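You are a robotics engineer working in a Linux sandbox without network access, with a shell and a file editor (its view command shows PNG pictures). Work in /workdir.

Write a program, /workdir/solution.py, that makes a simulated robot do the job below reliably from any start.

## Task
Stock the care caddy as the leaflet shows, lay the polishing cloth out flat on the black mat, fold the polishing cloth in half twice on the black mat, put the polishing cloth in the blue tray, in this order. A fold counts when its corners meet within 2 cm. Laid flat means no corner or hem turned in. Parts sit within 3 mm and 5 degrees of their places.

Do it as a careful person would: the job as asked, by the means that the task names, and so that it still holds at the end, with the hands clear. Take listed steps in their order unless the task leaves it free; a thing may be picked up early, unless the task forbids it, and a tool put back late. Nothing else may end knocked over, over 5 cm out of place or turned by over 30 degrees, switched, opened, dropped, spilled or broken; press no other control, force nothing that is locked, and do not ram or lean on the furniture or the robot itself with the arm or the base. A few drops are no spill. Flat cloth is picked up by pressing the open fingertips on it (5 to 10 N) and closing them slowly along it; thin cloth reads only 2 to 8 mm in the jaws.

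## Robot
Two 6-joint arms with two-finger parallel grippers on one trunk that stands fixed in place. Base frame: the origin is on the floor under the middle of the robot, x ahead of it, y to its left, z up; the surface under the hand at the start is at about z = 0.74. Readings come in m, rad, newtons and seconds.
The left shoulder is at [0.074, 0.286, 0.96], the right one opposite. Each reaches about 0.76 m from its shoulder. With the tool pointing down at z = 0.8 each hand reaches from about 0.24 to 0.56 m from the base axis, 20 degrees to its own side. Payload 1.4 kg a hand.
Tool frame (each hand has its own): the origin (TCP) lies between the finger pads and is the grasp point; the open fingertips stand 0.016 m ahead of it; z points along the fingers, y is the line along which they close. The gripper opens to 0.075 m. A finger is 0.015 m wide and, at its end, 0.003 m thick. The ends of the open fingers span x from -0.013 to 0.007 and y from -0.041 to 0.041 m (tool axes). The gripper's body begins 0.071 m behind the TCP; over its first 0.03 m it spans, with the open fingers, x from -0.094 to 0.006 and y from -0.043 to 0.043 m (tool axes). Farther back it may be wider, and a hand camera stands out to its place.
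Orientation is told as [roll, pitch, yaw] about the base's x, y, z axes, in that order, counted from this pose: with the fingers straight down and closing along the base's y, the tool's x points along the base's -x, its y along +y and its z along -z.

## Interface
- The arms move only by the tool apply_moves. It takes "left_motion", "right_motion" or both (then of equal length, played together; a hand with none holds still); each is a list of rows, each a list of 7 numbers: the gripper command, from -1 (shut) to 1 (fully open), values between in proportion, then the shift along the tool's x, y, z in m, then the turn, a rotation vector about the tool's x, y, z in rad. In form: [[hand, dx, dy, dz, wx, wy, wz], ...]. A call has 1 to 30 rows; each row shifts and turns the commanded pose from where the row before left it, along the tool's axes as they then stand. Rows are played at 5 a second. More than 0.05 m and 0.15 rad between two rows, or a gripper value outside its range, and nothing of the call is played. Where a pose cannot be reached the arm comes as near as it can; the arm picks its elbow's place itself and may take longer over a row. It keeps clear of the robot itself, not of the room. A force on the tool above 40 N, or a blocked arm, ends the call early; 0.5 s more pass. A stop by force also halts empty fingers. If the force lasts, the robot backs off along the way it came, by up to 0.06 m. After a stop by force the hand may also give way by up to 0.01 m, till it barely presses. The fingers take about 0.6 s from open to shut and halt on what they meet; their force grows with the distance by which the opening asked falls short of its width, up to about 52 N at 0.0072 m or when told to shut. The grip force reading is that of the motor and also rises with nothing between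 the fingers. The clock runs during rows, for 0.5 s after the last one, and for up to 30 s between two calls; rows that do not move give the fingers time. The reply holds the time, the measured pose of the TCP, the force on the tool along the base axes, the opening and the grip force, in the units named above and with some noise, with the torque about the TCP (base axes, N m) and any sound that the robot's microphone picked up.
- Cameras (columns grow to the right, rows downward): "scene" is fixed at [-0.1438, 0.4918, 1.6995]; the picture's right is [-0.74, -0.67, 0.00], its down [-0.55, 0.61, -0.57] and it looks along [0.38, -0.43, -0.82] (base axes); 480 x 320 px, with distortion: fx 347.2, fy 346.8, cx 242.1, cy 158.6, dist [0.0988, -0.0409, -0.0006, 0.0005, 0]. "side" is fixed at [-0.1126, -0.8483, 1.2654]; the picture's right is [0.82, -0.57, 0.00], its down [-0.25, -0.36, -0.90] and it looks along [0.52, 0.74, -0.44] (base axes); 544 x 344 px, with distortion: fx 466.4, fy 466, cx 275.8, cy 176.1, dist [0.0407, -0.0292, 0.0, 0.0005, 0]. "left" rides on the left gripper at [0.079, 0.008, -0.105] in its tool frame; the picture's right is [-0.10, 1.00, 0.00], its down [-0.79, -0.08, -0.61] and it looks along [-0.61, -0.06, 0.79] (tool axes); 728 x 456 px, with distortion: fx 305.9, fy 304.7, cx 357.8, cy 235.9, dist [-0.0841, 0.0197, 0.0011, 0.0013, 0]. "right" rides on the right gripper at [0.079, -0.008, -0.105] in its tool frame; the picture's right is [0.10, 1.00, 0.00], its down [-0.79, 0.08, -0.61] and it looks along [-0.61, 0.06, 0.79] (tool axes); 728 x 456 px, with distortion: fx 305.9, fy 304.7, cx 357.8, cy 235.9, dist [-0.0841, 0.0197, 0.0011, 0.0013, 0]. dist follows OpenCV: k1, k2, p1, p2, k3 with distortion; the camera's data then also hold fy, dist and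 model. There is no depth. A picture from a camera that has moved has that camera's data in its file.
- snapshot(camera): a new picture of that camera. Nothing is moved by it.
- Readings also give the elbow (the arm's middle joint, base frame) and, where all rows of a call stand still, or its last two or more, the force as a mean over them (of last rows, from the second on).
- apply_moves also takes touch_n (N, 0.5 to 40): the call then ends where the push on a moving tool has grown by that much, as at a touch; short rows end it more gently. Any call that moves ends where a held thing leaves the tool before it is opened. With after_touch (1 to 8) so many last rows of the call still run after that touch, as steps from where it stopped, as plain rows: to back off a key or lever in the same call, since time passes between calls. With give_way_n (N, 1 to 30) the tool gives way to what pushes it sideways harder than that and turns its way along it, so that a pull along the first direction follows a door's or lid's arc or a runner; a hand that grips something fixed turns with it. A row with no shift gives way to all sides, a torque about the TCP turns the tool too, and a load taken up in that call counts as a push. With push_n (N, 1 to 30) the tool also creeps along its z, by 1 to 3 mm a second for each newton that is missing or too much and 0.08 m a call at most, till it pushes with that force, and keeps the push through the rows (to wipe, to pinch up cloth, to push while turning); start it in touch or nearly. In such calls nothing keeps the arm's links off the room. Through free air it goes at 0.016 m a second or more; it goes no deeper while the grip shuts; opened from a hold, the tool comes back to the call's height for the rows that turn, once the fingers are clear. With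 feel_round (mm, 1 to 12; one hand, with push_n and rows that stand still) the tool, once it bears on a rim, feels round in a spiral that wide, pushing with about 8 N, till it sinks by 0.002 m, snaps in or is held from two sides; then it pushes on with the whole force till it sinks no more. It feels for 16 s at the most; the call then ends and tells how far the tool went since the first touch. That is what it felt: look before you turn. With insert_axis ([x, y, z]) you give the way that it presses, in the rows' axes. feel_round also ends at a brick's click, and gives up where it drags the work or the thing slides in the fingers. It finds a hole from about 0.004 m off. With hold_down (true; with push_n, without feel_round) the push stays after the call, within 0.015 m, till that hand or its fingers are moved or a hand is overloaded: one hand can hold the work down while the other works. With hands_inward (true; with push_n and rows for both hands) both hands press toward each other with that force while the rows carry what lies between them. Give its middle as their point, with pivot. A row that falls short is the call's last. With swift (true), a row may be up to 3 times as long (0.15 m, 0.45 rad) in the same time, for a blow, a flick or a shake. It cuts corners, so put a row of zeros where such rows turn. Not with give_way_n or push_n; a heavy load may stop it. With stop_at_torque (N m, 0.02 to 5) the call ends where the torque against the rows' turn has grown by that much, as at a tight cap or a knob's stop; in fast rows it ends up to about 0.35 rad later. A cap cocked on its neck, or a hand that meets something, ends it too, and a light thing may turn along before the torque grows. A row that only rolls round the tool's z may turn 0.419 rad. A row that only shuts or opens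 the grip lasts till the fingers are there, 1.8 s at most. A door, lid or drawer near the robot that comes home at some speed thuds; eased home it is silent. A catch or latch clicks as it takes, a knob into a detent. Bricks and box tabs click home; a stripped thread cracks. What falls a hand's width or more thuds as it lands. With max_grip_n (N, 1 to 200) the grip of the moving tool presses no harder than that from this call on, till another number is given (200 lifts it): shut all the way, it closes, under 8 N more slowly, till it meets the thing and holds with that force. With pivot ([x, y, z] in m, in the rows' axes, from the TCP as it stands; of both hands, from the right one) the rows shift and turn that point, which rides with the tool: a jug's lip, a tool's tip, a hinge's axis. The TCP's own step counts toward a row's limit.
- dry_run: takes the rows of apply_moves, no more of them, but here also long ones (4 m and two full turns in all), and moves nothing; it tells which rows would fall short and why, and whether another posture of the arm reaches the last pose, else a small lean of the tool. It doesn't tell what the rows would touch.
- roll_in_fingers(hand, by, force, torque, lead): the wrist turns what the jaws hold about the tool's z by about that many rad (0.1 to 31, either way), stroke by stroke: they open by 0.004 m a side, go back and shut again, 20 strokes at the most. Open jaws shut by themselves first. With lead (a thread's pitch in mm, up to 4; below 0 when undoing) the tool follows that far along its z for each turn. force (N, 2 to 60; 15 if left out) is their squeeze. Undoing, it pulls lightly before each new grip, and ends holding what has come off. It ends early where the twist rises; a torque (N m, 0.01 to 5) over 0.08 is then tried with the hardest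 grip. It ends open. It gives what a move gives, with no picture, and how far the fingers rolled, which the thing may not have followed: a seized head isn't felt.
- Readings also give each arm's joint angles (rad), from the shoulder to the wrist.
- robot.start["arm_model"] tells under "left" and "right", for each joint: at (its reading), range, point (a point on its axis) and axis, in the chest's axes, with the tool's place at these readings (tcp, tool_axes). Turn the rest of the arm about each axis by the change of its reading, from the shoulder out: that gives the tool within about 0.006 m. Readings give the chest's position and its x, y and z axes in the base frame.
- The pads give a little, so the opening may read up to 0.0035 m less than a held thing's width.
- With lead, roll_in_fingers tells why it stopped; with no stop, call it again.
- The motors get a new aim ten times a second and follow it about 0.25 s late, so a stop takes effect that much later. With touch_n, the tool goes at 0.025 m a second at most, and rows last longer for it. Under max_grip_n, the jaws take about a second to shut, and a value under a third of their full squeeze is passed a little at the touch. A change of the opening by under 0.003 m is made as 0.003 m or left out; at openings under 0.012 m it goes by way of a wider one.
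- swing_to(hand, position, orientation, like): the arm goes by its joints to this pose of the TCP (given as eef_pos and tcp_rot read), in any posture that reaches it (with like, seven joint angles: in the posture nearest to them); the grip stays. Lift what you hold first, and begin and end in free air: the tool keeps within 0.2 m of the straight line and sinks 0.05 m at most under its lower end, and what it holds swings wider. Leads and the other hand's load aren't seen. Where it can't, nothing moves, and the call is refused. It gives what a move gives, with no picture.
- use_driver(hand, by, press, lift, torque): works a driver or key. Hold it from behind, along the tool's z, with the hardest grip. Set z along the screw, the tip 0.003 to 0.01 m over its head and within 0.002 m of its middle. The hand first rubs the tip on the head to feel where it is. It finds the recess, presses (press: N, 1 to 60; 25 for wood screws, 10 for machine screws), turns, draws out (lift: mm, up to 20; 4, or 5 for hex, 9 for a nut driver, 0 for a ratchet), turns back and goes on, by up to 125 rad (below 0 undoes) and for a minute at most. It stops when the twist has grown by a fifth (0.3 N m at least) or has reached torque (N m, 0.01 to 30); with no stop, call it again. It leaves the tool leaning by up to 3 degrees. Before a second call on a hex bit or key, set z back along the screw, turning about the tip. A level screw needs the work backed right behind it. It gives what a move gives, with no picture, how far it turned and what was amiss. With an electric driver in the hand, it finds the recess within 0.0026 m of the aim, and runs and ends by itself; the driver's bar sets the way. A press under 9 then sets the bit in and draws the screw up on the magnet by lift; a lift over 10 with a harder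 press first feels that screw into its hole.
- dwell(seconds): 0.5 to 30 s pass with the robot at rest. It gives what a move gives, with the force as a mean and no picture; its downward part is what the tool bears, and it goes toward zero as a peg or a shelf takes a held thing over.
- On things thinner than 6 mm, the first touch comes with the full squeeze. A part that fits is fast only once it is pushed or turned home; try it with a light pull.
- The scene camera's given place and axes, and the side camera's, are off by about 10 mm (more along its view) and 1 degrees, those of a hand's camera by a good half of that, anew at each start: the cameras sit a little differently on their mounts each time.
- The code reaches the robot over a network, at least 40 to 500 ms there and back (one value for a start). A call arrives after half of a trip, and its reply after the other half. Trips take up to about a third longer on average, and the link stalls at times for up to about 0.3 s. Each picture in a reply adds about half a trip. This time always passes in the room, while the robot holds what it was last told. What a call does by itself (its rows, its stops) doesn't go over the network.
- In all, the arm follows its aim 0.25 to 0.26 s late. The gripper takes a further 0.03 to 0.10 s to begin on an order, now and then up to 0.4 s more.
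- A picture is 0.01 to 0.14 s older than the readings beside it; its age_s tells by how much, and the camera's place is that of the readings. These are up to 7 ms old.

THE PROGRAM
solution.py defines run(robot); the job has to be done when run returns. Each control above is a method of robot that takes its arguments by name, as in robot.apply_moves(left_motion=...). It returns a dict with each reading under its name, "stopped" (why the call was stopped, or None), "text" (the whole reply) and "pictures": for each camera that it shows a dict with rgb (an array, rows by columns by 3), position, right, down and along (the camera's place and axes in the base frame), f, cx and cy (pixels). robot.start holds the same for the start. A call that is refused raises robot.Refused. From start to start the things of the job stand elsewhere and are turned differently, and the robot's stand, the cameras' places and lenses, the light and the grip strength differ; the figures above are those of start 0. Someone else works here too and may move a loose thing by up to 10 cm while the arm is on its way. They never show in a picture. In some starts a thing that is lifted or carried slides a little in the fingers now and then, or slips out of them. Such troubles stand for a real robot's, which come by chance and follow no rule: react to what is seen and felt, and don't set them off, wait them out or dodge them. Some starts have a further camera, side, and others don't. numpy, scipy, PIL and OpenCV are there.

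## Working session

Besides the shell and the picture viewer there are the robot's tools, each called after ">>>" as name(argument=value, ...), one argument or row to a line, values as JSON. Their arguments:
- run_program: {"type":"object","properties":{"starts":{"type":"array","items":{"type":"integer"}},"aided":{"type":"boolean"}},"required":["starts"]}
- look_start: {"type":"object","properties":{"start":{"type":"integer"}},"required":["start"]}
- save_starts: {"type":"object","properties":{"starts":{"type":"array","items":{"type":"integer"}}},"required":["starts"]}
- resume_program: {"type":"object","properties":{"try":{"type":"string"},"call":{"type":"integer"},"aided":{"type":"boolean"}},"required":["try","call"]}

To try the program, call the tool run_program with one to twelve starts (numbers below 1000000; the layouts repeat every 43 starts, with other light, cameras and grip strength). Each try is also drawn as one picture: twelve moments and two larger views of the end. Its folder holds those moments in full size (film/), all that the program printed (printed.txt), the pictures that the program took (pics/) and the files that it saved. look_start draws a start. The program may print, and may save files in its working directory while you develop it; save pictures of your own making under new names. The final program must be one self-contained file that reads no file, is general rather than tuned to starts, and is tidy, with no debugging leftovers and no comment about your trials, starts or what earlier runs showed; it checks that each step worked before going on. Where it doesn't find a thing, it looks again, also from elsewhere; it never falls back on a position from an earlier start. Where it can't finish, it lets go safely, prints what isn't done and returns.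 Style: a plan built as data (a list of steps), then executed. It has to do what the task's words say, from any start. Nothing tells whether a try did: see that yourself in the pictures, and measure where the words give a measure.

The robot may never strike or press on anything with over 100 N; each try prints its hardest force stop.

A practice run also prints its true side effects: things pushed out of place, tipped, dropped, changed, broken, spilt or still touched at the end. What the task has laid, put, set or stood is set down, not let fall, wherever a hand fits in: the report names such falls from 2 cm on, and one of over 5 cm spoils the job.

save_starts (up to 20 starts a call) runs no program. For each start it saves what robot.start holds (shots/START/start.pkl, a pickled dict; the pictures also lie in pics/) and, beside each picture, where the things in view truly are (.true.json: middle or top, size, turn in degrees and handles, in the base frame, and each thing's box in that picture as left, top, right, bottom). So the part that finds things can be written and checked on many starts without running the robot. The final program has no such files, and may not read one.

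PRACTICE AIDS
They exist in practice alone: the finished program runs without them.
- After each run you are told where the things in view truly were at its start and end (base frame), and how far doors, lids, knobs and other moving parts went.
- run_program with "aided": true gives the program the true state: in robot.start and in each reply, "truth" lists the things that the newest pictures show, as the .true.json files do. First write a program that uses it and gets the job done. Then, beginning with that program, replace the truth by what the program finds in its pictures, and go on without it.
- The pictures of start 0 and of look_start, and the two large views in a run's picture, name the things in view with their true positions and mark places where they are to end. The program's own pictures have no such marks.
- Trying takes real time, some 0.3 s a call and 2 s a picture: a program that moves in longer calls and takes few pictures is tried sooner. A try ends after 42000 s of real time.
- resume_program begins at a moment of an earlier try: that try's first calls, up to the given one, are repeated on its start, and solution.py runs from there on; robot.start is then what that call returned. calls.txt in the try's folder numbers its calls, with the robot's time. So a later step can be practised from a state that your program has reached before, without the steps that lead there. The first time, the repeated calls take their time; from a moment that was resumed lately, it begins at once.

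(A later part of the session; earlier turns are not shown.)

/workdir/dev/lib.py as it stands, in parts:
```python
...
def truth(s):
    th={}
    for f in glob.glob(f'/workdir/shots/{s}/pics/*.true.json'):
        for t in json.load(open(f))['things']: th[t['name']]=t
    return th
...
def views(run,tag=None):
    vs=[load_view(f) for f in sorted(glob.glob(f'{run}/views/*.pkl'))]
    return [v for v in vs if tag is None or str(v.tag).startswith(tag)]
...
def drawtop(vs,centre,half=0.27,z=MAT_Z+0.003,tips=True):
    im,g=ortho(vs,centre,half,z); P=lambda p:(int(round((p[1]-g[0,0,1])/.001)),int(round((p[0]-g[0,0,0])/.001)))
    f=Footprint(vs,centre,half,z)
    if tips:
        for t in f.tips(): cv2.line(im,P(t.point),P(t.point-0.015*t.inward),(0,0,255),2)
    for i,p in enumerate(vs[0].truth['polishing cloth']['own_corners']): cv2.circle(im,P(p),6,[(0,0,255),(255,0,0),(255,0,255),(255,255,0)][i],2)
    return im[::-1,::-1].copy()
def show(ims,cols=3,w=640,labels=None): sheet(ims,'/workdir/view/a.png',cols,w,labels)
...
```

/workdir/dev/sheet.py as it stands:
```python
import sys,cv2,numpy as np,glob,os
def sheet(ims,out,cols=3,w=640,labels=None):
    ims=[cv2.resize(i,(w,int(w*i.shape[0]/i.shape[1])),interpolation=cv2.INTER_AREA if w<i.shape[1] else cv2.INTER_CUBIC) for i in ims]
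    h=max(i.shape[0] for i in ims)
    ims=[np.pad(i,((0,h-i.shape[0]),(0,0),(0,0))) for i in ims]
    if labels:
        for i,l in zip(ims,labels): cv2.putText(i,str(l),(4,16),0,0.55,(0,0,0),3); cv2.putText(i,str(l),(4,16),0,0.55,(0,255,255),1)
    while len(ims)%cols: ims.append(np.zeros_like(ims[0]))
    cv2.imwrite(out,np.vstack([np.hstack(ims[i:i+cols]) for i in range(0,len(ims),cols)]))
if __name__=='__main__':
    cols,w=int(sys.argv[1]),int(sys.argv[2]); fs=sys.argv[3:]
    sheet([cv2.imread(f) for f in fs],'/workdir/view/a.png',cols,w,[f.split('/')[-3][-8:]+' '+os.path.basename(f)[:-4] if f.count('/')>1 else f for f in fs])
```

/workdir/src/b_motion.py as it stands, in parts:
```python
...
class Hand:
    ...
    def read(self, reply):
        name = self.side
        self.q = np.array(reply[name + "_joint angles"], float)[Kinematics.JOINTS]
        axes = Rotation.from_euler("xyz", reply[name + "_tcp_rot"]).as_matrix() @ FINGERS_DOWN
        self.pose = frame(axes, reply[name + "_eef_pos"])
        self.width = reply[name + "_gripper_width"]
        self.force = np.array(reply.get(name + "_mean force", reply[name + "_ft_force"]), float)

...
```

View /workdir/view/a.png

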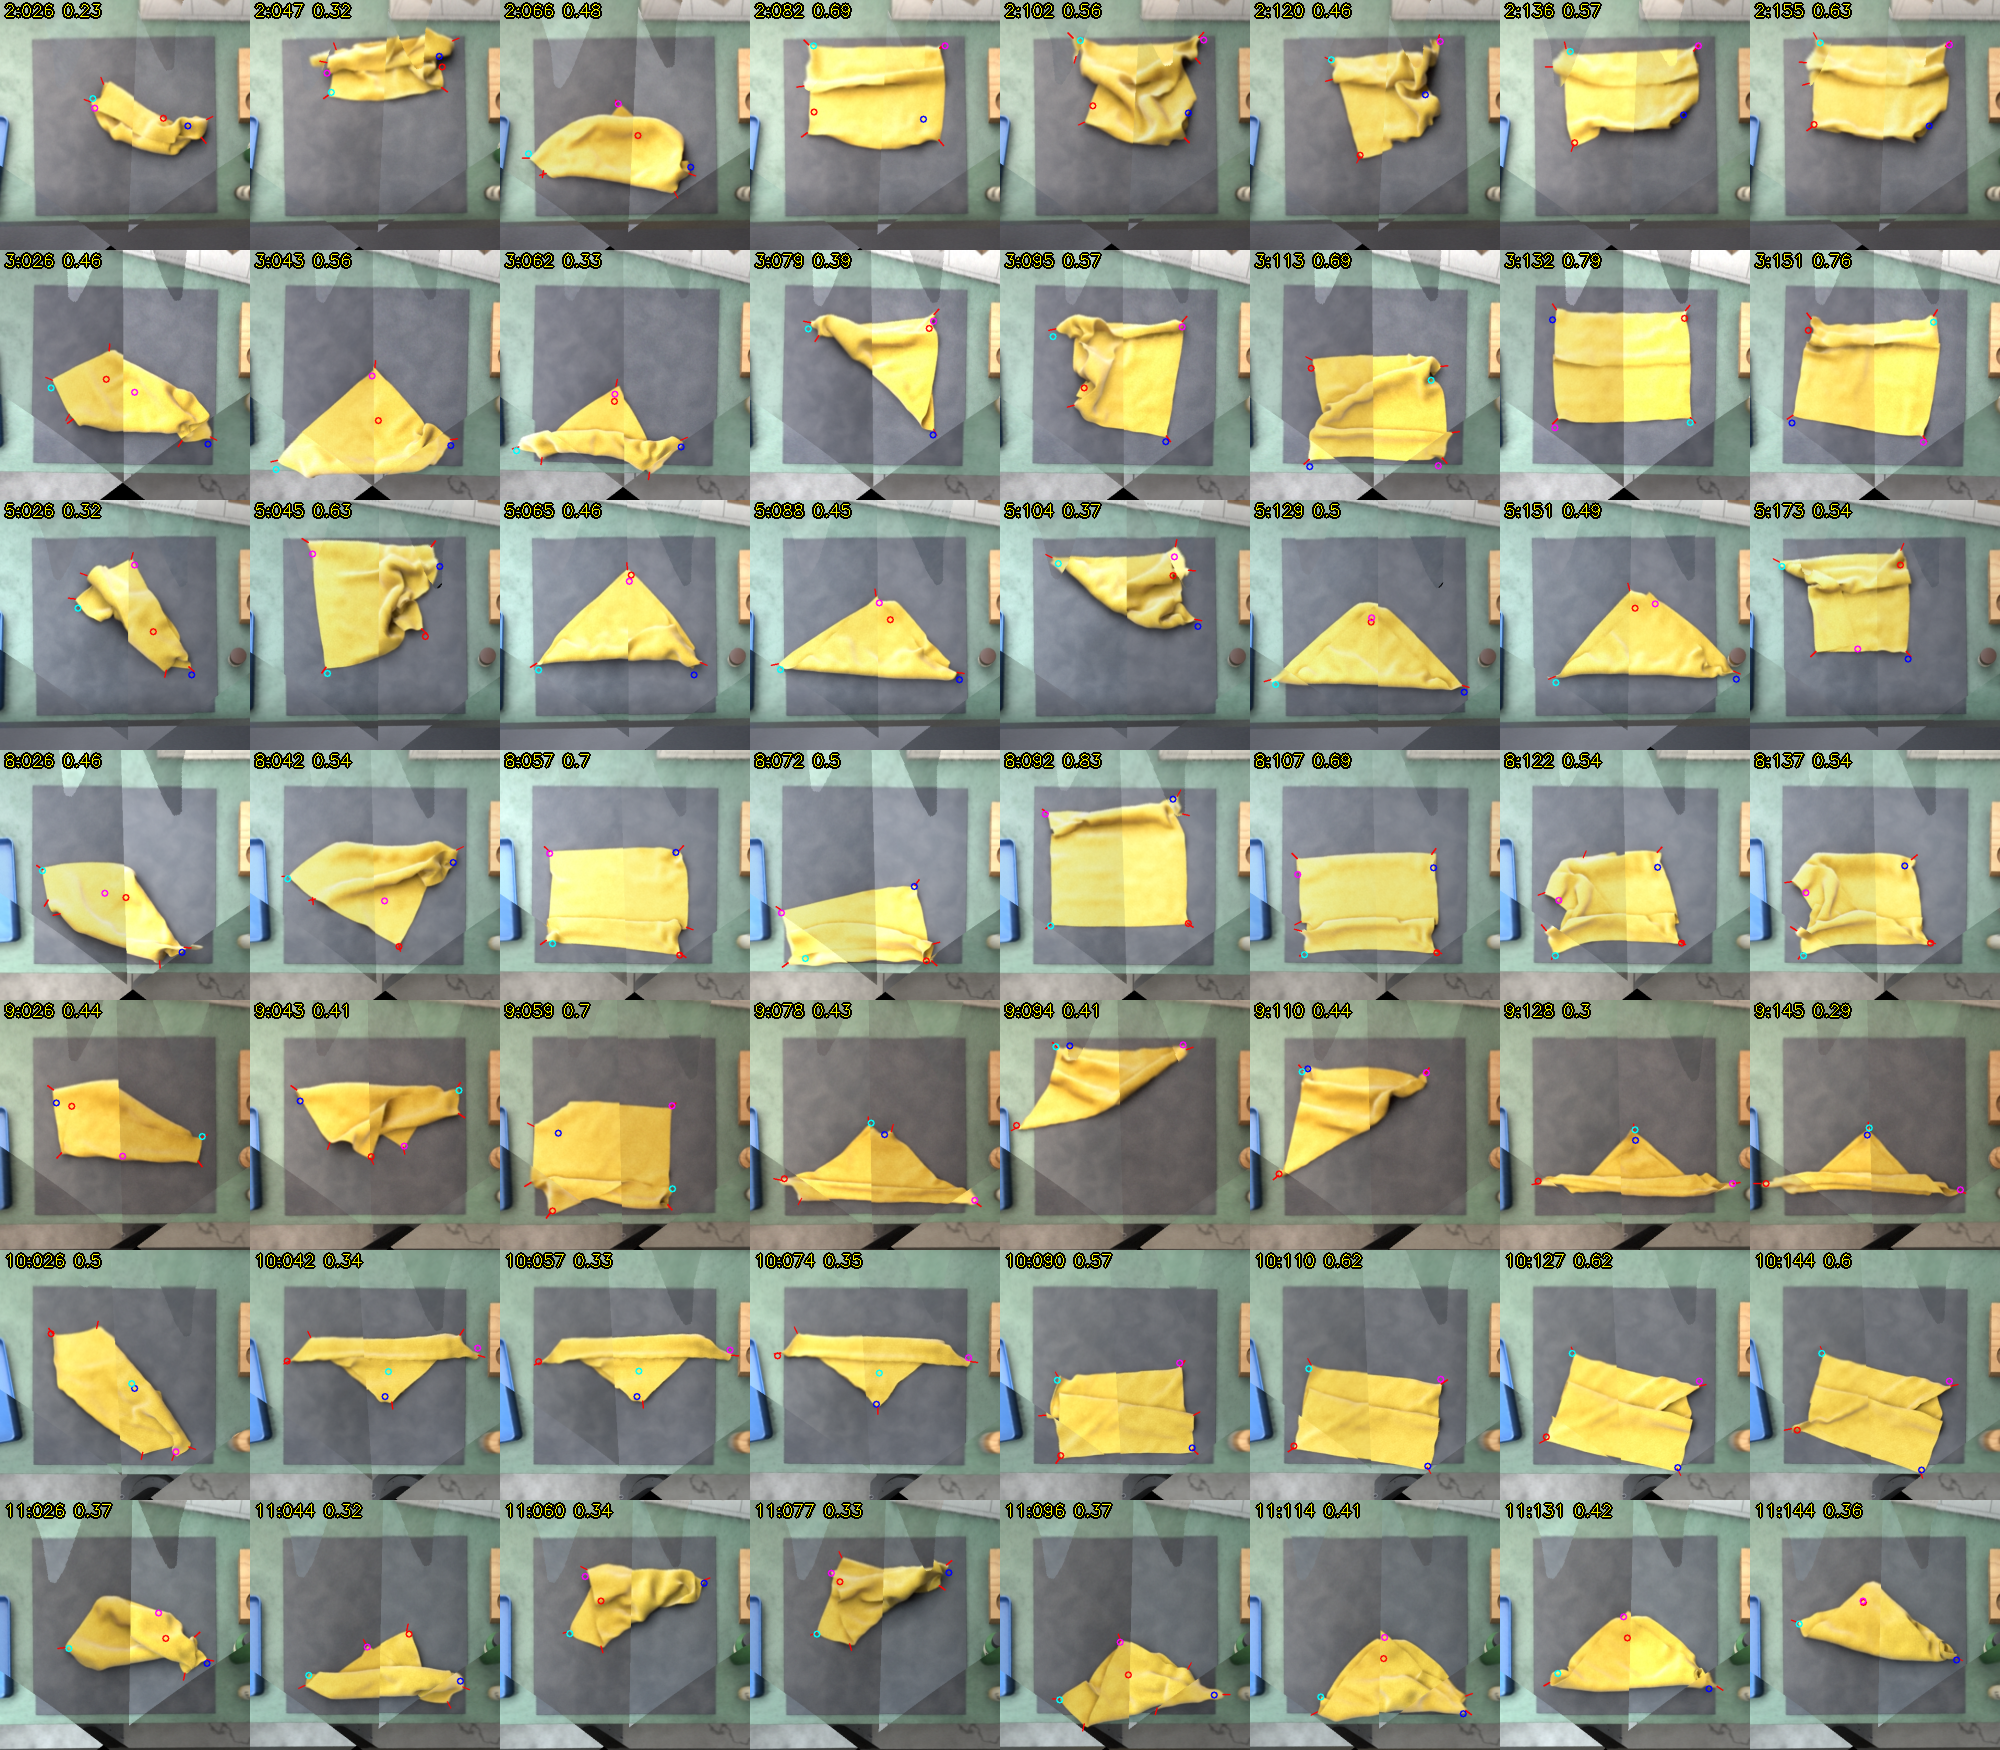

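```bash
cd /workdir && for s in 0 2 4 6 1 3 9; do echo == $s; grep -E "^\[(14|19|20|2[1-7]) " runs/011_start$s/log.txt | grep -vE "pair" | cut -c1-230 | head -9; done; cat > dev/t.py <<'E'
from lib import *
ims=[];labs=[]
for s in (0,2,4,6,1,3,9,10):
    v=views(f'runs/011_start{s}','heap')[0]; ims.append(drawtop([v],v.truth['polishing cloth']['centre'],0.15,0.748)); labs.append(str(s))
show(ims,4,400,labs)
E
./py dev/t.py
```

```text
== 0
[14 t17.1 r42]    tip [0.491 0.307] ang 122 blunt 119 [0.02  0.055] 2 0.003 True
[14 t17.1 r42]    tip [0.555 0.281] ang 111 blunt 114 [0.05  0.035] 1 0.013 True
[14 t17.1 r42]    tip [0.617 0.474] ang 111 blunt 149 [0.03  0.045] None 0.049 True
[14 t17.1 r42]    tip [0.561 0.468] ang 115 blunt 137 [0.03  0.045] 3 0.009 True
[14 t17.1 r42]    tip [0.504 0.443] ang 88 blunt 94 [0.02 0.05] None 0.071 True
[14 t17.1 r43] drape 0.39377394001852173 left [ 0.342  0.94  -0.   ]
[20 t30.8 r156] pinch -> ['left'] L [0.514 0.315 0.786] 0.0063 R [ 0.267 -0.39   0.981] 0.0 K [[0.506,0.338,0.741],[0.557,0.289,0.748],[0.497,0.294,0.792],[0.564,0.471,0.741]] 0.19
[24 t41.6 r267] let_go -> None L [ 0.338 -0.136  0.814] 0.0453 R [ 0.266 -0.39   0.98 ] 0.0 K [[0.424,-0.059,0.767],[0.43,-0.132,0.749],[0.348,-0.169,0.756],[0.345,0.075,0.745]] 0.26
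[27 t45.3 r277] OVER area 0.0210 L [0.264 0.148 0.988] 0.075 R [ 0.262 -0.09   0.991] 0.0747 K [[0.424,-0.059,0.767],[0.43,-0.132,0.749],[0.348,-0.169,0.756],[0.345,0.075,0.745]] 0.26
== 2
[14 t22.2 r53]    tip [0.49 0.48] ang 105 blunt 118 [0.075 0.03 ] 2 0.011 False
[14 t22.2 r53]    tip [0.509 0.44 ] ang 90 blunt 153 [0.02 0.06] None 0.034 True
[14 t22.2 r53]    tip [0.556 0.414] ang 98 blunt 120 [0.055 0.065] None 0.018 True
[14 t22.2 r53]    tip [0.594 0.469] ang 96 blunt 123 [0.07  0.025] None 0.074 True
[14 t22.2 r53] drape 0.4134668039564152 left [ 0.342  0.94  -0.   ]
[20 t38.7 r176] pinch -> ['left'] L [0.524 0.442 0.787] 0.0037 R [ 0.269 -0.288  0.98 ] 0.0 K [[0.517,0.463,0.741],[0.563,0.421,0.759],[0.508,0.437,0.749],[0.591,0.571,0.742]] 0.19
[24 t52.3 r281] let_go -> None L [ 0.343 -0.031  0.814] 0.0496 R [ 0.268 -0.288  0.98 ] 0.0 K [[0.362,0.052,0.754],[0.346,0.001,0.745],[0.383,0.195,0.755],[0.403,0.199,0.745]] 0.23
[27 t56.7 r290] OVER area 0.0181 L [0.269 0.253 0.99 ] 0.0746 R [0.27  0.011 0.989] 0.075 K [[0.362,0.052,0.754],[0.346,0.001,0.745],[0.383,0.195,0.755],[0.403,0.199,0.745]] 0.23
[27 t56.7 r290]    tip [ 0.322 -0.027] ang 130 blunt 162 [0.035 0.04 ] None 0.037 True
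== 4
[14 t17.3 r39]    tip [0.49  0.286] ang 104 blunt 147 [0.025 0.06 ] None 0.05 True
[14 t17.3 r39]    tip [0.535 0.258] ang 110 blunt 120 [0.055 0.045] 1 0.008 True
[14 t17.3 r39]    tip [0.635 0.455] ang 98 blunt 120 [0.06 0.06] 3 0.003 True
[14 t17.3 r39]    tip [0.582 0.46 ] ang 123 blunt 161 [0.06  0.045] None 0.054 True
[14 t17.3 r39]    tip [0.482 0.339] ang 128 blunt 116 [0.065 0.045] 2 0.008 False
[14 t17.3 r39] drape 0.399719757715306 left [ 0.342  0.94  -0.   ]
[19 t29.8 r137]    note apply_moves {} {'stopped': 'stopped in row 5 (left hand): the held thing left the tool; the commanded pose is now the measured one', 'stopped in row 5 (left hand)': 'the held thing left the tool; the comman
[20 t31.0 r145] pinch -> [] L [0.515 0.289 0.803] 0.0353 R [ 0.269 -0.39   0.979] 0.0 K [[0.501,0.356,0.741],[0.533,0.253,0.741],[0.468,0.337,0.751],[0.641,0.459,0.742]] 0.25
[25 t42.6 r221] pinch -> ['left'] L [0.525 0.29  0.803] 0.0033 R [ 0.269 -0.39   0.979] 0.0 K [[0.501,0.345,0.741],[0.531,0.267,0.772],[0.471,0.32,0.769],[0.639,0.457,0.743]] 0.25
== 6
[14 t17.5 r39]    tip [0.534 0.243] ang 128 blunt 154 [0.03  0.055] 2 0.014 True
[14 t17.5 r39]    tip [0.581 0.222] ang 104 blunt 121 [0.05 0.04] None 0.03 True
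[14 t17.5 r39]    tip [0.603 0.413] ang 104 blunt 120 [0.035 0.09 ] None 0.03 True
[14 t17.5 r39]    tip [0.522 0.404] ang 104 blunt 150 [0.085 0.115] None 0.108 True
[14 t17.5 r39]    tip [0.505 0.299] ang 129 blunt 154 [0.105 0.055] None 0.05 True
[14 t17.5 r39] drape 0.6686633531864141 left [ 0.643  0.766 -0.   ]
[20 t31.4 r158] pinch -> ['left'] L [0.548 0.254 0.785] 0.0062 R [ 0.269 -0.482  0.979] 0.0 K [[0.558,0.262,0.741],[0.584,0.231,0.756],[0.545,0.237,0.788],[0.627,0.401,0.741]] 0.2
[24 t42.5 r270] let_go -> None L [ 0.289 -0.191  0.813] 0.0451 R [ 0.269 -0.482  0.979] 0.0 K [[0.325,-0.19,0.745],[0.353,-0.219,0.745],[0.283,-0.202,0.767],[0.38,-0.054,0.746]] 0.19
[27 t46.0 r278] OVER area 0.0152 L [0.302 0.056 0.988] 0.0751 R [ 0.306 -0.181  0.992] 0.0751 K [[0.325,-0.19,0.745],[0.353,-0.219,0.745],[0.283,-0.202,0.767],[0.38,-0.054,0.746]] 0.19
== 1
[14 t17.7 r42]    tip [0.736 0.257] ang 86 blunt 110 [0.05  0.035] None 0.059 True
[14 t17.7 r42]    tip [0.771 0.38 ] ang 131 blunt 161 [0.045 0.045] None 0.101 True
[14 t17.7 r42]    tip [0.746 0.416] ang 122 blunt 46 [0.    0.065] None 0.063 True
[14 t17.7 r42]    tip [0.69  0.431] ang 124 blunt 137 [0.065 0.075] 3 0.005 True
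[14 t17.7 r42]    tip [0.612 0.293] ang 129 blunt 138 [0.05  0.045] 0 0.006 True
[14 t17.7 r43] drape 0.7564448924476672 left [ 0.643  0.766 -0.   ]
[20 t32.1 r143] pinch -> ['left'] L [0.624 0.29  0.786] 0.0021 R [ 0.269 -0.443  0.978] 0.0 K [[0.623,0.293,0.741],[0.668,0.198,0.741],[0.602,0.279,0.766],[0.706,0.405,0.741]] 0.21
[24 t43.5 r236] let_go -> None L [ 0.305 -0.156  0.819] 0.0352 R [ 0.269 -0.443  0.979] 0.0 K [[0.331,-0.103,0.745],[0.433,-0.129,0.745],[0.305,-0.18,0.745],[0.336,-0.038,0.745]] 0.23
[27 t47.0 r245] OVER area 0.0178 L [0.378 0.098 0.988] 0.075 R [ 0.377 -0.143  0.99 ] 0.075 K [[0.331,-0.103,0.745],[0.433,-0.129,0.745],[0.305,-0.18,0.745],[0.336,-0.038,0.745]] 0.23
== 3
[14 t22.4 r45]    tip [0.589 0.27 ] ang 104 blunt 123 [0.055 0.035] 1 0.011 True
[14 t22.4 r45]    tip [0.66  0.275] ang 87 blunt 105 [0.035 0.045] None 0.082 True
[14 t22.4 r45]    tip [0.747 0.459] ang 65 blunt 86 [0.05 0.09] None 0.042 True
[14 t22.4 r45]    tip [0.586 0.369] ang 120 blunt 130 [0.105 0.025] None 0.017 True
[14 t22.4 r45]    tip [0.563 0.319] ang 85 blunt 147 [0.025 0.06 ] None 0.04 True
[14 t22.4 r45] drape 0.6482620300152118 left [ 0.342  0.94  -0.   ]
[20 t43.8 r165] pinch -> ['left'] L [0.59  0.283 0.778] 0.0022 R [ 0.268 -0.395  0.979] 0.0 K [[0.569,0.354,0.741],[0.562,0.277,0.786],[0.55,0.365,0.765],[0.705,0.442,0.741]] 0.2
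[24 t55.7 r238] let_go -> None L [ 0.366 -0.139  0.82 ] 0.0451 R [ 0.268 -0.395  0.979] 0.0 K [[0.457,0.064,0.745],[0.322,-0.148,0.748],[0.43,0.005,0.745],[0.439,0.179,0.746]] 0.46
[27 t59.6 r247] OVER area 0.0370 L [0.388 0.146 0.988] 0.0749 R [ 0.387 -0.092  0.99 ] 0.0749 K [[0.457,0.064,0.745],[0.322,-0.148,0.748],[0.43,0.005,0.745],[0.439,0.179,0.746]] 0.46
== 9
[14 t21.2 r49]    tip [0.614 0.256] ang 123 blunt 109 [0.02  0.055] 3 0.011 True
[14 t21.2 r49]    tip [0.595 0.3  ] ang 123 blunt 153 [0.05 0.03] None 0.039 True
[14 t21.2 r49]    tip [0.555 0.312] ang 113 blunt 128 [0.03  0.055] None 0.07 True
[14 t21.2 r50] drape 1.1896533666910125 left [ 0.342  0.94  -0.   ]
[20 t32.3 r93] pinch -> ['left'] L [0.589 0.241 0.788] 0.0016 R [ 0.269 -0.539  0.98 ] 0.0 K [[0.517,0.222,0.741],[0.555,0.114,0.741],[0.5,0.16,0.741],[0.598,0.242,0.771]] 0.18
[24 t45.7 r179] let_go -> None L [ 0.343 -0.265  0.817] 0.0451 R [ 0.268 -0.539  0.98 ] 0.0 K [[0.439,-0.008,0.747],[0.446,0.024,0.745],[0.335,-0.114,0.745],[0.376,-0.28,0.745]] 0.44
[27 t49.7 r190] OVER area 0.0361 L [0.318 0.002 0.987] 0.0751 R [ 0.32  -0.238  0.988] 0.0751 K [[0.439,-0.008,0.747],[0.446,0.024,0.745],[0.335,-0.114,0.745],[0.376,-0.28,0.745]] 0.44
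[27 t49.7 r190]    tip [ 0.326 -0.271] ang 102 blunt 110 [0.29 0.05] None 0.051 True
[27 t49.7 r190]    tip [ 0.373 -0.278] ang 104 blunt 122 [0.05  0.025] 3 0.003 True
```

View /workdir/view/a.png

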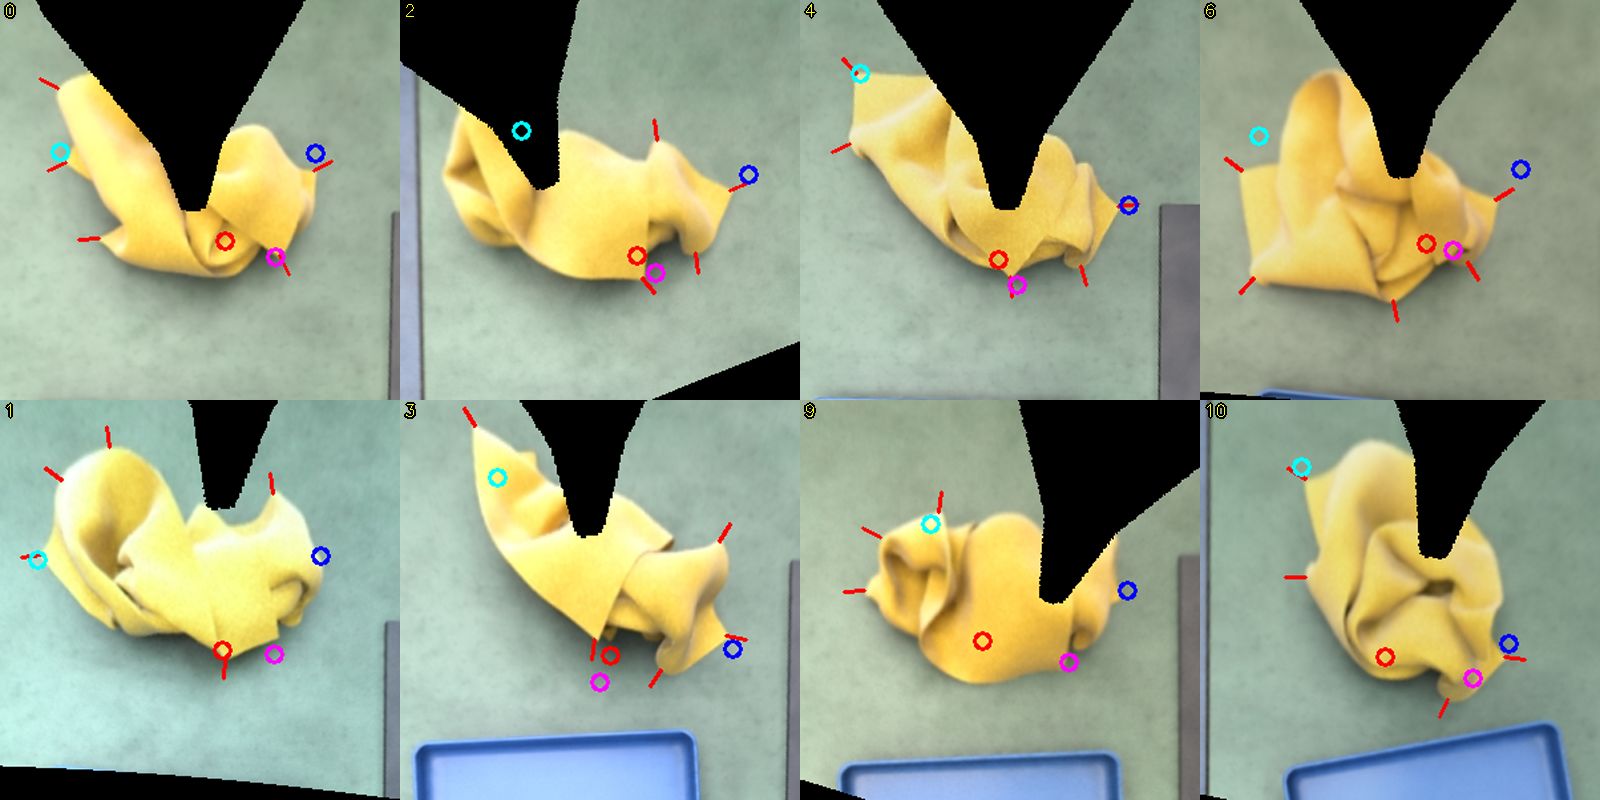

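```bash
cd /workdir && for s in 0 6 7 5; do grep -E -B1 "other arm" runs/011_start$s/log.txt | cut -c1-420 | head -3; done; sed -n 78,84p runs/011_start7/calls.txt | cut -c1-600; cat > dev/t.py <<'E'
from lib import *
import re
for s in range(12):
    K=[np.array(eval(m)) for m in re.findall(r' K (\[\[.*?\]\])',open(f'runs/011_start{s}/log.txt').read())]
    D=np.array([[np.linalg.norm(k[i]-k[(i+1)%4]) for i in range(4)]+[np.linalg.norm(k[0]-k[2]),np.linalg.norm(k[1]-k[3])] for k in K])
    print(s,D.max(0).round(3))
E
./py dev/t.py; for s in 1 3 4 8 9 5 11; do echo == $s; grep -E "pinch -> \['left', 'right'\]|pinch -> \['(left|right)'\]|OVER|  pair.*\)$" runs/011_start$s/log.txt | sed -E 's/L \[[^]]*\] ([0-9.]+) R \[[^]]*\] ([0-9.]+) K.*\]\]/\1 \2/; s/\(np.*//; s/^\[[^]]*\]//' | tr -d '\n' | sed 's/OVER/\nOVER/g; s/area [0-9.]* [0-9.]* [0-9.]*//g; s/pinch -> //g' ; echo; done
```

```text
[63 t114.0 r766]   pair 3 2 True 4.36 (np.float64(0.47), -1, [array([-77.,  -2.]), array([41., -2.])])
[65 t118.5 r773]    note apply_moves {} {'right hand out of reach, approached as far as the arm can': 'row 2 (row 2: the arm would meet the other arm; short by 0.033 m and 0.035 rad)'}
[66 t119.4 r775]    note apply_moves {} {'right hand out of reach, approached as far as the arm can': 'row 1 (row 1: the arm would meet the other arm; short by 0.006 m and 0.0 rad)'}
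[27 t46.0 r278]   pair None 1 False 0.45 (np.float64(0.77), 1, [array([48., 13.]), array([12.,  5.])])
[29 t51.9 r285]    note apply_moves {} {'left hand out of reach, approached as far as the arm can': 'row 11 (row 11: the arm would meet the other arm; short by 0.011 m and 0.052 rad)'}
[32 t53.2 r290]    note apply_moves {} {'left hand out of reach, approached as far as the arm can': 'row 1 (row 1: the arm would meet the other arm; short by 0.019 m and 0.017 rad)', 'right hand out of reach, approached as far as the arm can': 'row 1 (row 1: the arm would meet the other arm; short by 0.009 m and 0.0 rad)'}
[79 t171.7 r821]   pair 3 0 True 4.28 (np.float64(0.39), -1, [array([-28.,  -1.]), array([45., -1.])])
[80 t174.6 r824]    note apply_moves {} {'left hand out of reach, approached as far as the arm can': 'row 4 (row 4: the arm would meet the other arm; short by 0.027 m and 0.017 rad)'}
[81 t175.6 r826]    note apply_moves {} {'left hand out of reach, approached as far as the arm can': 'row 1 (row 1: the arm would meet the other arm; short by 0.034 m and 0.035 rad)'}
[27 t60.0 r256]   pair 2 None False 1.38 (np.float64(0.73), 1, [array([43., 60.]), array([107.,  60.])])
[29 t66.7 r262]    note apply_moves {} {'left hand out of reach, approached as far as the arm can': 'row 5 (row 5: the arm would meet the other arm; short by 0.019 m and 0.035 rad)'}
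78 171.9 s snapshot
79 172.3 s snapshot
80 174.6 s apply_moves
81 175.6 s apply_moves
82 176.6 s apply_moves
0 [0.102 0.096 0.278 0.194 0.154 0.282]
1 [0.275 0.284 0.283 0.286 0.39  0.403]
2 [0.268 0.259 0.274 0.271 0.364 0.362]
3 [0.276 0.277 0.282 0.265 0.378 0.419]
4 [0.286 0.281 0.285 0.274 0.4   0.388]
5 [0.274 0.266 0.266 0.279 0.322 0.428]
6 [0.043 0.076 0.189 0.155 0.055 0.176]
7 [0.245 0.268 0.276 0.276 0.383 0.34 ]
8 [0.261 0.285 0.254 0.287 0.375 0.367]
9 [0.25  0.267 0.274 0.279 0.43  0.343]
10 [0.282 0.249 0.276 0.257 0.401 0.324]
11 [0.246 0.253 0.252 0.276 0.102 0.388]
== 1
 ['left'] 0.0021 0.0 0.21 
OVER  0.23   pair 1 3 False 2.01  ['left', 'right'] 0.0018 0.0018 0.2 
OVER  0.39   pair 0 3 True 4.39  ['left', 'right'] 0.0016 0.0023 0.37 
OVER  0.68   pair 3 0 True 4.41  ['left', 'right'] 0.0023 0.0023 0.65 
OVER  0.63   pair 2 1 True 4.45  ['left'] 0.0018 0.0 0.61 ['right'] 0.0018 0.0018 0.58 
OVER  0.78   pair 3 0 True 4.42  ['left', 'right'] 0.0016 0.0023 0.72 
OVER  0.68   pair 2 1 True 4.46  ['left', 'right'] 0.0018 0.0012 0.62 
OVER  0.93   pair 3 0 True 4.38  ['right'] 0.0 0.0023 0.91 ['left'] 0.0016 0.0023 0.86 
OVER  0.76
== 3
 ['left'] 0.0022 0.0 0.2 
OVER  0.46   pair 3 1 False 2.51  ['left', 'right'] 0.0019 0.0019 0.41 
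OVER  0.56   pair None 1 False 1.54  ['left', 'right'] 0.0016 0.0022 0.52 
OVER  0.33   pair 3 2 True 4.27  ['left', 'right'] 0.0026 0.0029 0.29 
OVER  0.39   pair 3 2 True 4.24  ['left', 'right'] 0.0026 0.0013 0.35 
OVER  0.57   pair 2 1 True 4.36  ['left', 'right'] 0.0019 0.0022 0.58 
OVER  0.69   pair 1 0 True 4.25  ['left', 'right'] 0.0019 0.0016 0.71 
OVER  0.79   pair 0 3 True 4.33  ['left', 'right'] 0.0026 0.0019 0.75 
OVER  0.76
== 4
 ['left'] 0.0033 0.0 0.25 
OVER  0.22   pair 3 2 True 4.23  ['left', 'right'] 0.0017 0.003 0.19 
OVER  0.38   pair 3 2 True 4.41  ['left', 'right'] 0.002 0.0017 0.34 
OVER  0.83   pair 3 2 True 4.43  ['left', 'right'] 0.002 0.0017 0.76 
OVER  0.91   pair 3 2 True 4.44  ['left', 'right'] 0.0013 0.0017 0.86 
OVER  0.96   pair 0 1 True 4.37  ['left', 'right'] 0.0017 0.002 0.85 
OVER  0.74   pair 3 2 True 4.39  ['right'] 0.0 0.0023 0.74 ['left'] 0.0017 0.0023 0.74 
OVER  0.7   pair 3 2 True 4.31  ['left', 'right'] 0.002 0.003 0.64 
OVER  0.61
== 8
 ['left'] 0.0021 0.0 0.18 
OVER  0.46   pair 1 3 False 2.45  ['left', 'right'] 0.0018 0.003 0.42 
OVER  0.54   pair 0 3 True 4.36  ['left', 'right'] 0.0016 0.0028 0.5 
OVER  0.7   pair 3 0 True 4.34  ['left', 'right'] 0.003 0.0023 0.64 
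OVER  0.5   pair 2 1 True 4.4  ['left', 'right'] 0.0021 0.0016 0.33 
OVER  0.83   pair 3 0 True 4.44  ['left', 'right'] 0.0018 0.0028 0.74 
OVER  0.69   pair 3 0 True 4.38  ['left', 'right'] 0.0025 0.0016 0.62 
OVER  0.54   pair 3 0 True 4.26  ['left', 'right'] 0.0023 0.0025 0.5 
OVER  0.54
== 9
 ['left'] 0.0016 0.0 0.18 
OVER  0.44   pair None 3 False 1.42  ['left', 'right'] 0.0027 0.0038 0.32 
OVER  0.41   pair 3 0 True 4.35  ['left', 'right'] 0.0022 0.0022 0.39 
OVER  0.7   pair 0 2 False 2.51  ['left', 'right'] 0.0024 0.0024 0.58 
OVER  0.43   pair 3 2 True 4.37  ['left', 'right'] 0.0019 0.0011 0.38 
OVER  0.41   pair 3 2 True 4.35  ['left', 'right'] 0.0024 0.0019 0.37 
OVER  0.44   pair 0 2 False 2.35  ['left', 'right'] 0.003 0.003 0.41 
OVER  0.3   pair 2 0 False 2.31  ['left', 'right'] 0.0035 0.0022 0.26 
OVER  0.29
== 5
 ['left'] 0.0025 0.0 0.18 
OVER  0.32   pair 2 None False 1.38  ['left', 'right'] 0.0014 0.0022 0.28 
OVER  0.63   pair 3 None False 1.36  ['left', 'right'] 0.002 0.0015 0.56 
OVER  0.46   pair 3 None False 1.29  ['left', 'right'] 0.0085 0.0034 0.37 
OVER  0.45   pair 3 2 True 4.21  ['left', 'right'] 0.0017 0.0036 0.37 
OVER  0.37   pair None 1 False 1.38  ['left', 'right'] 0.0018 0.0076 0.37 
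OVER  0.5   pair 3 1 False 2.39  ['left', 'right'] 0.002 0.002 0.44 
OVER  0.49   pair 3 None False 1.02  ['left', 'right'] 0.0081 0.0024 0.38 
OVER  0.54
== 11
 ['left'] 0.0036 0.0 0.22 
OVER  0.37   pair 1 3 False 2.39  ['left', 'right'] 0.0024 0.0046 0.31 
OVER  0.32   pair 2 1 True 4.07  ['left', 'right'] 0.0026 0.0048 0.28 
OVER  0.34   pair 2 1 True 4.19  ['left', 'right'] 0.0017 0.007 0.3 
OVER  0.33   pair 1 3 False 2.21  ['left', 'right'] 0.0019 0.005 0.29 
OVER  0.37   pair 3 None False 1.45  ['left', 'right'] 0.0024 0.0072 0.35 
OVER  0.41   pair None 1 False 1.45  ['left', 'right'] 0.0029 0.0038 0.35 
OVER  0.42 ['left'] 0.0067 0.0 0.41 
OVER  0.36
```

```bash
cd /workdir && ls runs | tr '\n' ' '; cat > dev/t_data.py <<'E'
from lib import *
out=[]
for r in sorted(glob.glob('runs/0*_start*')):
    if not os.path.isdir(r+'/views'): continue
    try: vs=views(r,'over')
    except Exception as e: print(r,e); continue
    print(r,len(vs),end='; ')
E
./py dev/t_data.py
```

```text
004_start0 005_start0 005_start1 005_start5 006_start1 006_start4 007_start4 008_start0 008_start1 008_start10 008_start2 008_start3 008_start4 008_start5 008_start8 008_start9 009_start0 009_start1 009_start10 009_start11 009_start2 009_start3 009_start4 009_start5 009_start8 009_start9 010_start0 010_start1 010_start10 010_start13 010_start14 010_start17 010_start2 010_start21 010_start31 010_start39 010_start5 010_start9 011_start0 011_start1 011_start10 011_start11 011_start2 011_start3 011_start4 011_start5 011_start6 011_start7 011_start8 011_start9 runs/008_start0 0; runs/008_start1 0; runs/008_start10 0; runs/008_start2 0; runs/008_start3 0; runs/008_start4 0; runs/008_start5 0; runs/008_start8 0; runs/008_start9 0; runs/009_start0 12; runs/009_start1 0; runs/009_start10 12; runs/009_start11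 4; runs/009_start2 12; runs/009_start3 12; runs/009_start4 12; runs/009_start5 2; runs/009_start8 2; runs/009_start9 12; runs/010_start0 0; runs/010_start1 0; runs/010_start10 0; runs/010_start13 0; runs/010_start14 0; runs/010_start17 0; runs/010_start2 0; runs/010_start21 0; runs/010_start31 0; runs/010_start39 0; runs/010_start5 0; runs/010_start9 0; runs/011_start0 6; runs/011_start1 16; runs/011_start10 16; runs/011_start11 16; runs/011_start2 16; runs/011_start3 16; runs/011_start4 16; runs/011_start5 16; runs/011_start6 2; runs/011_start7 8; runs/011_start8 16; runs/011_start9 16; 
```

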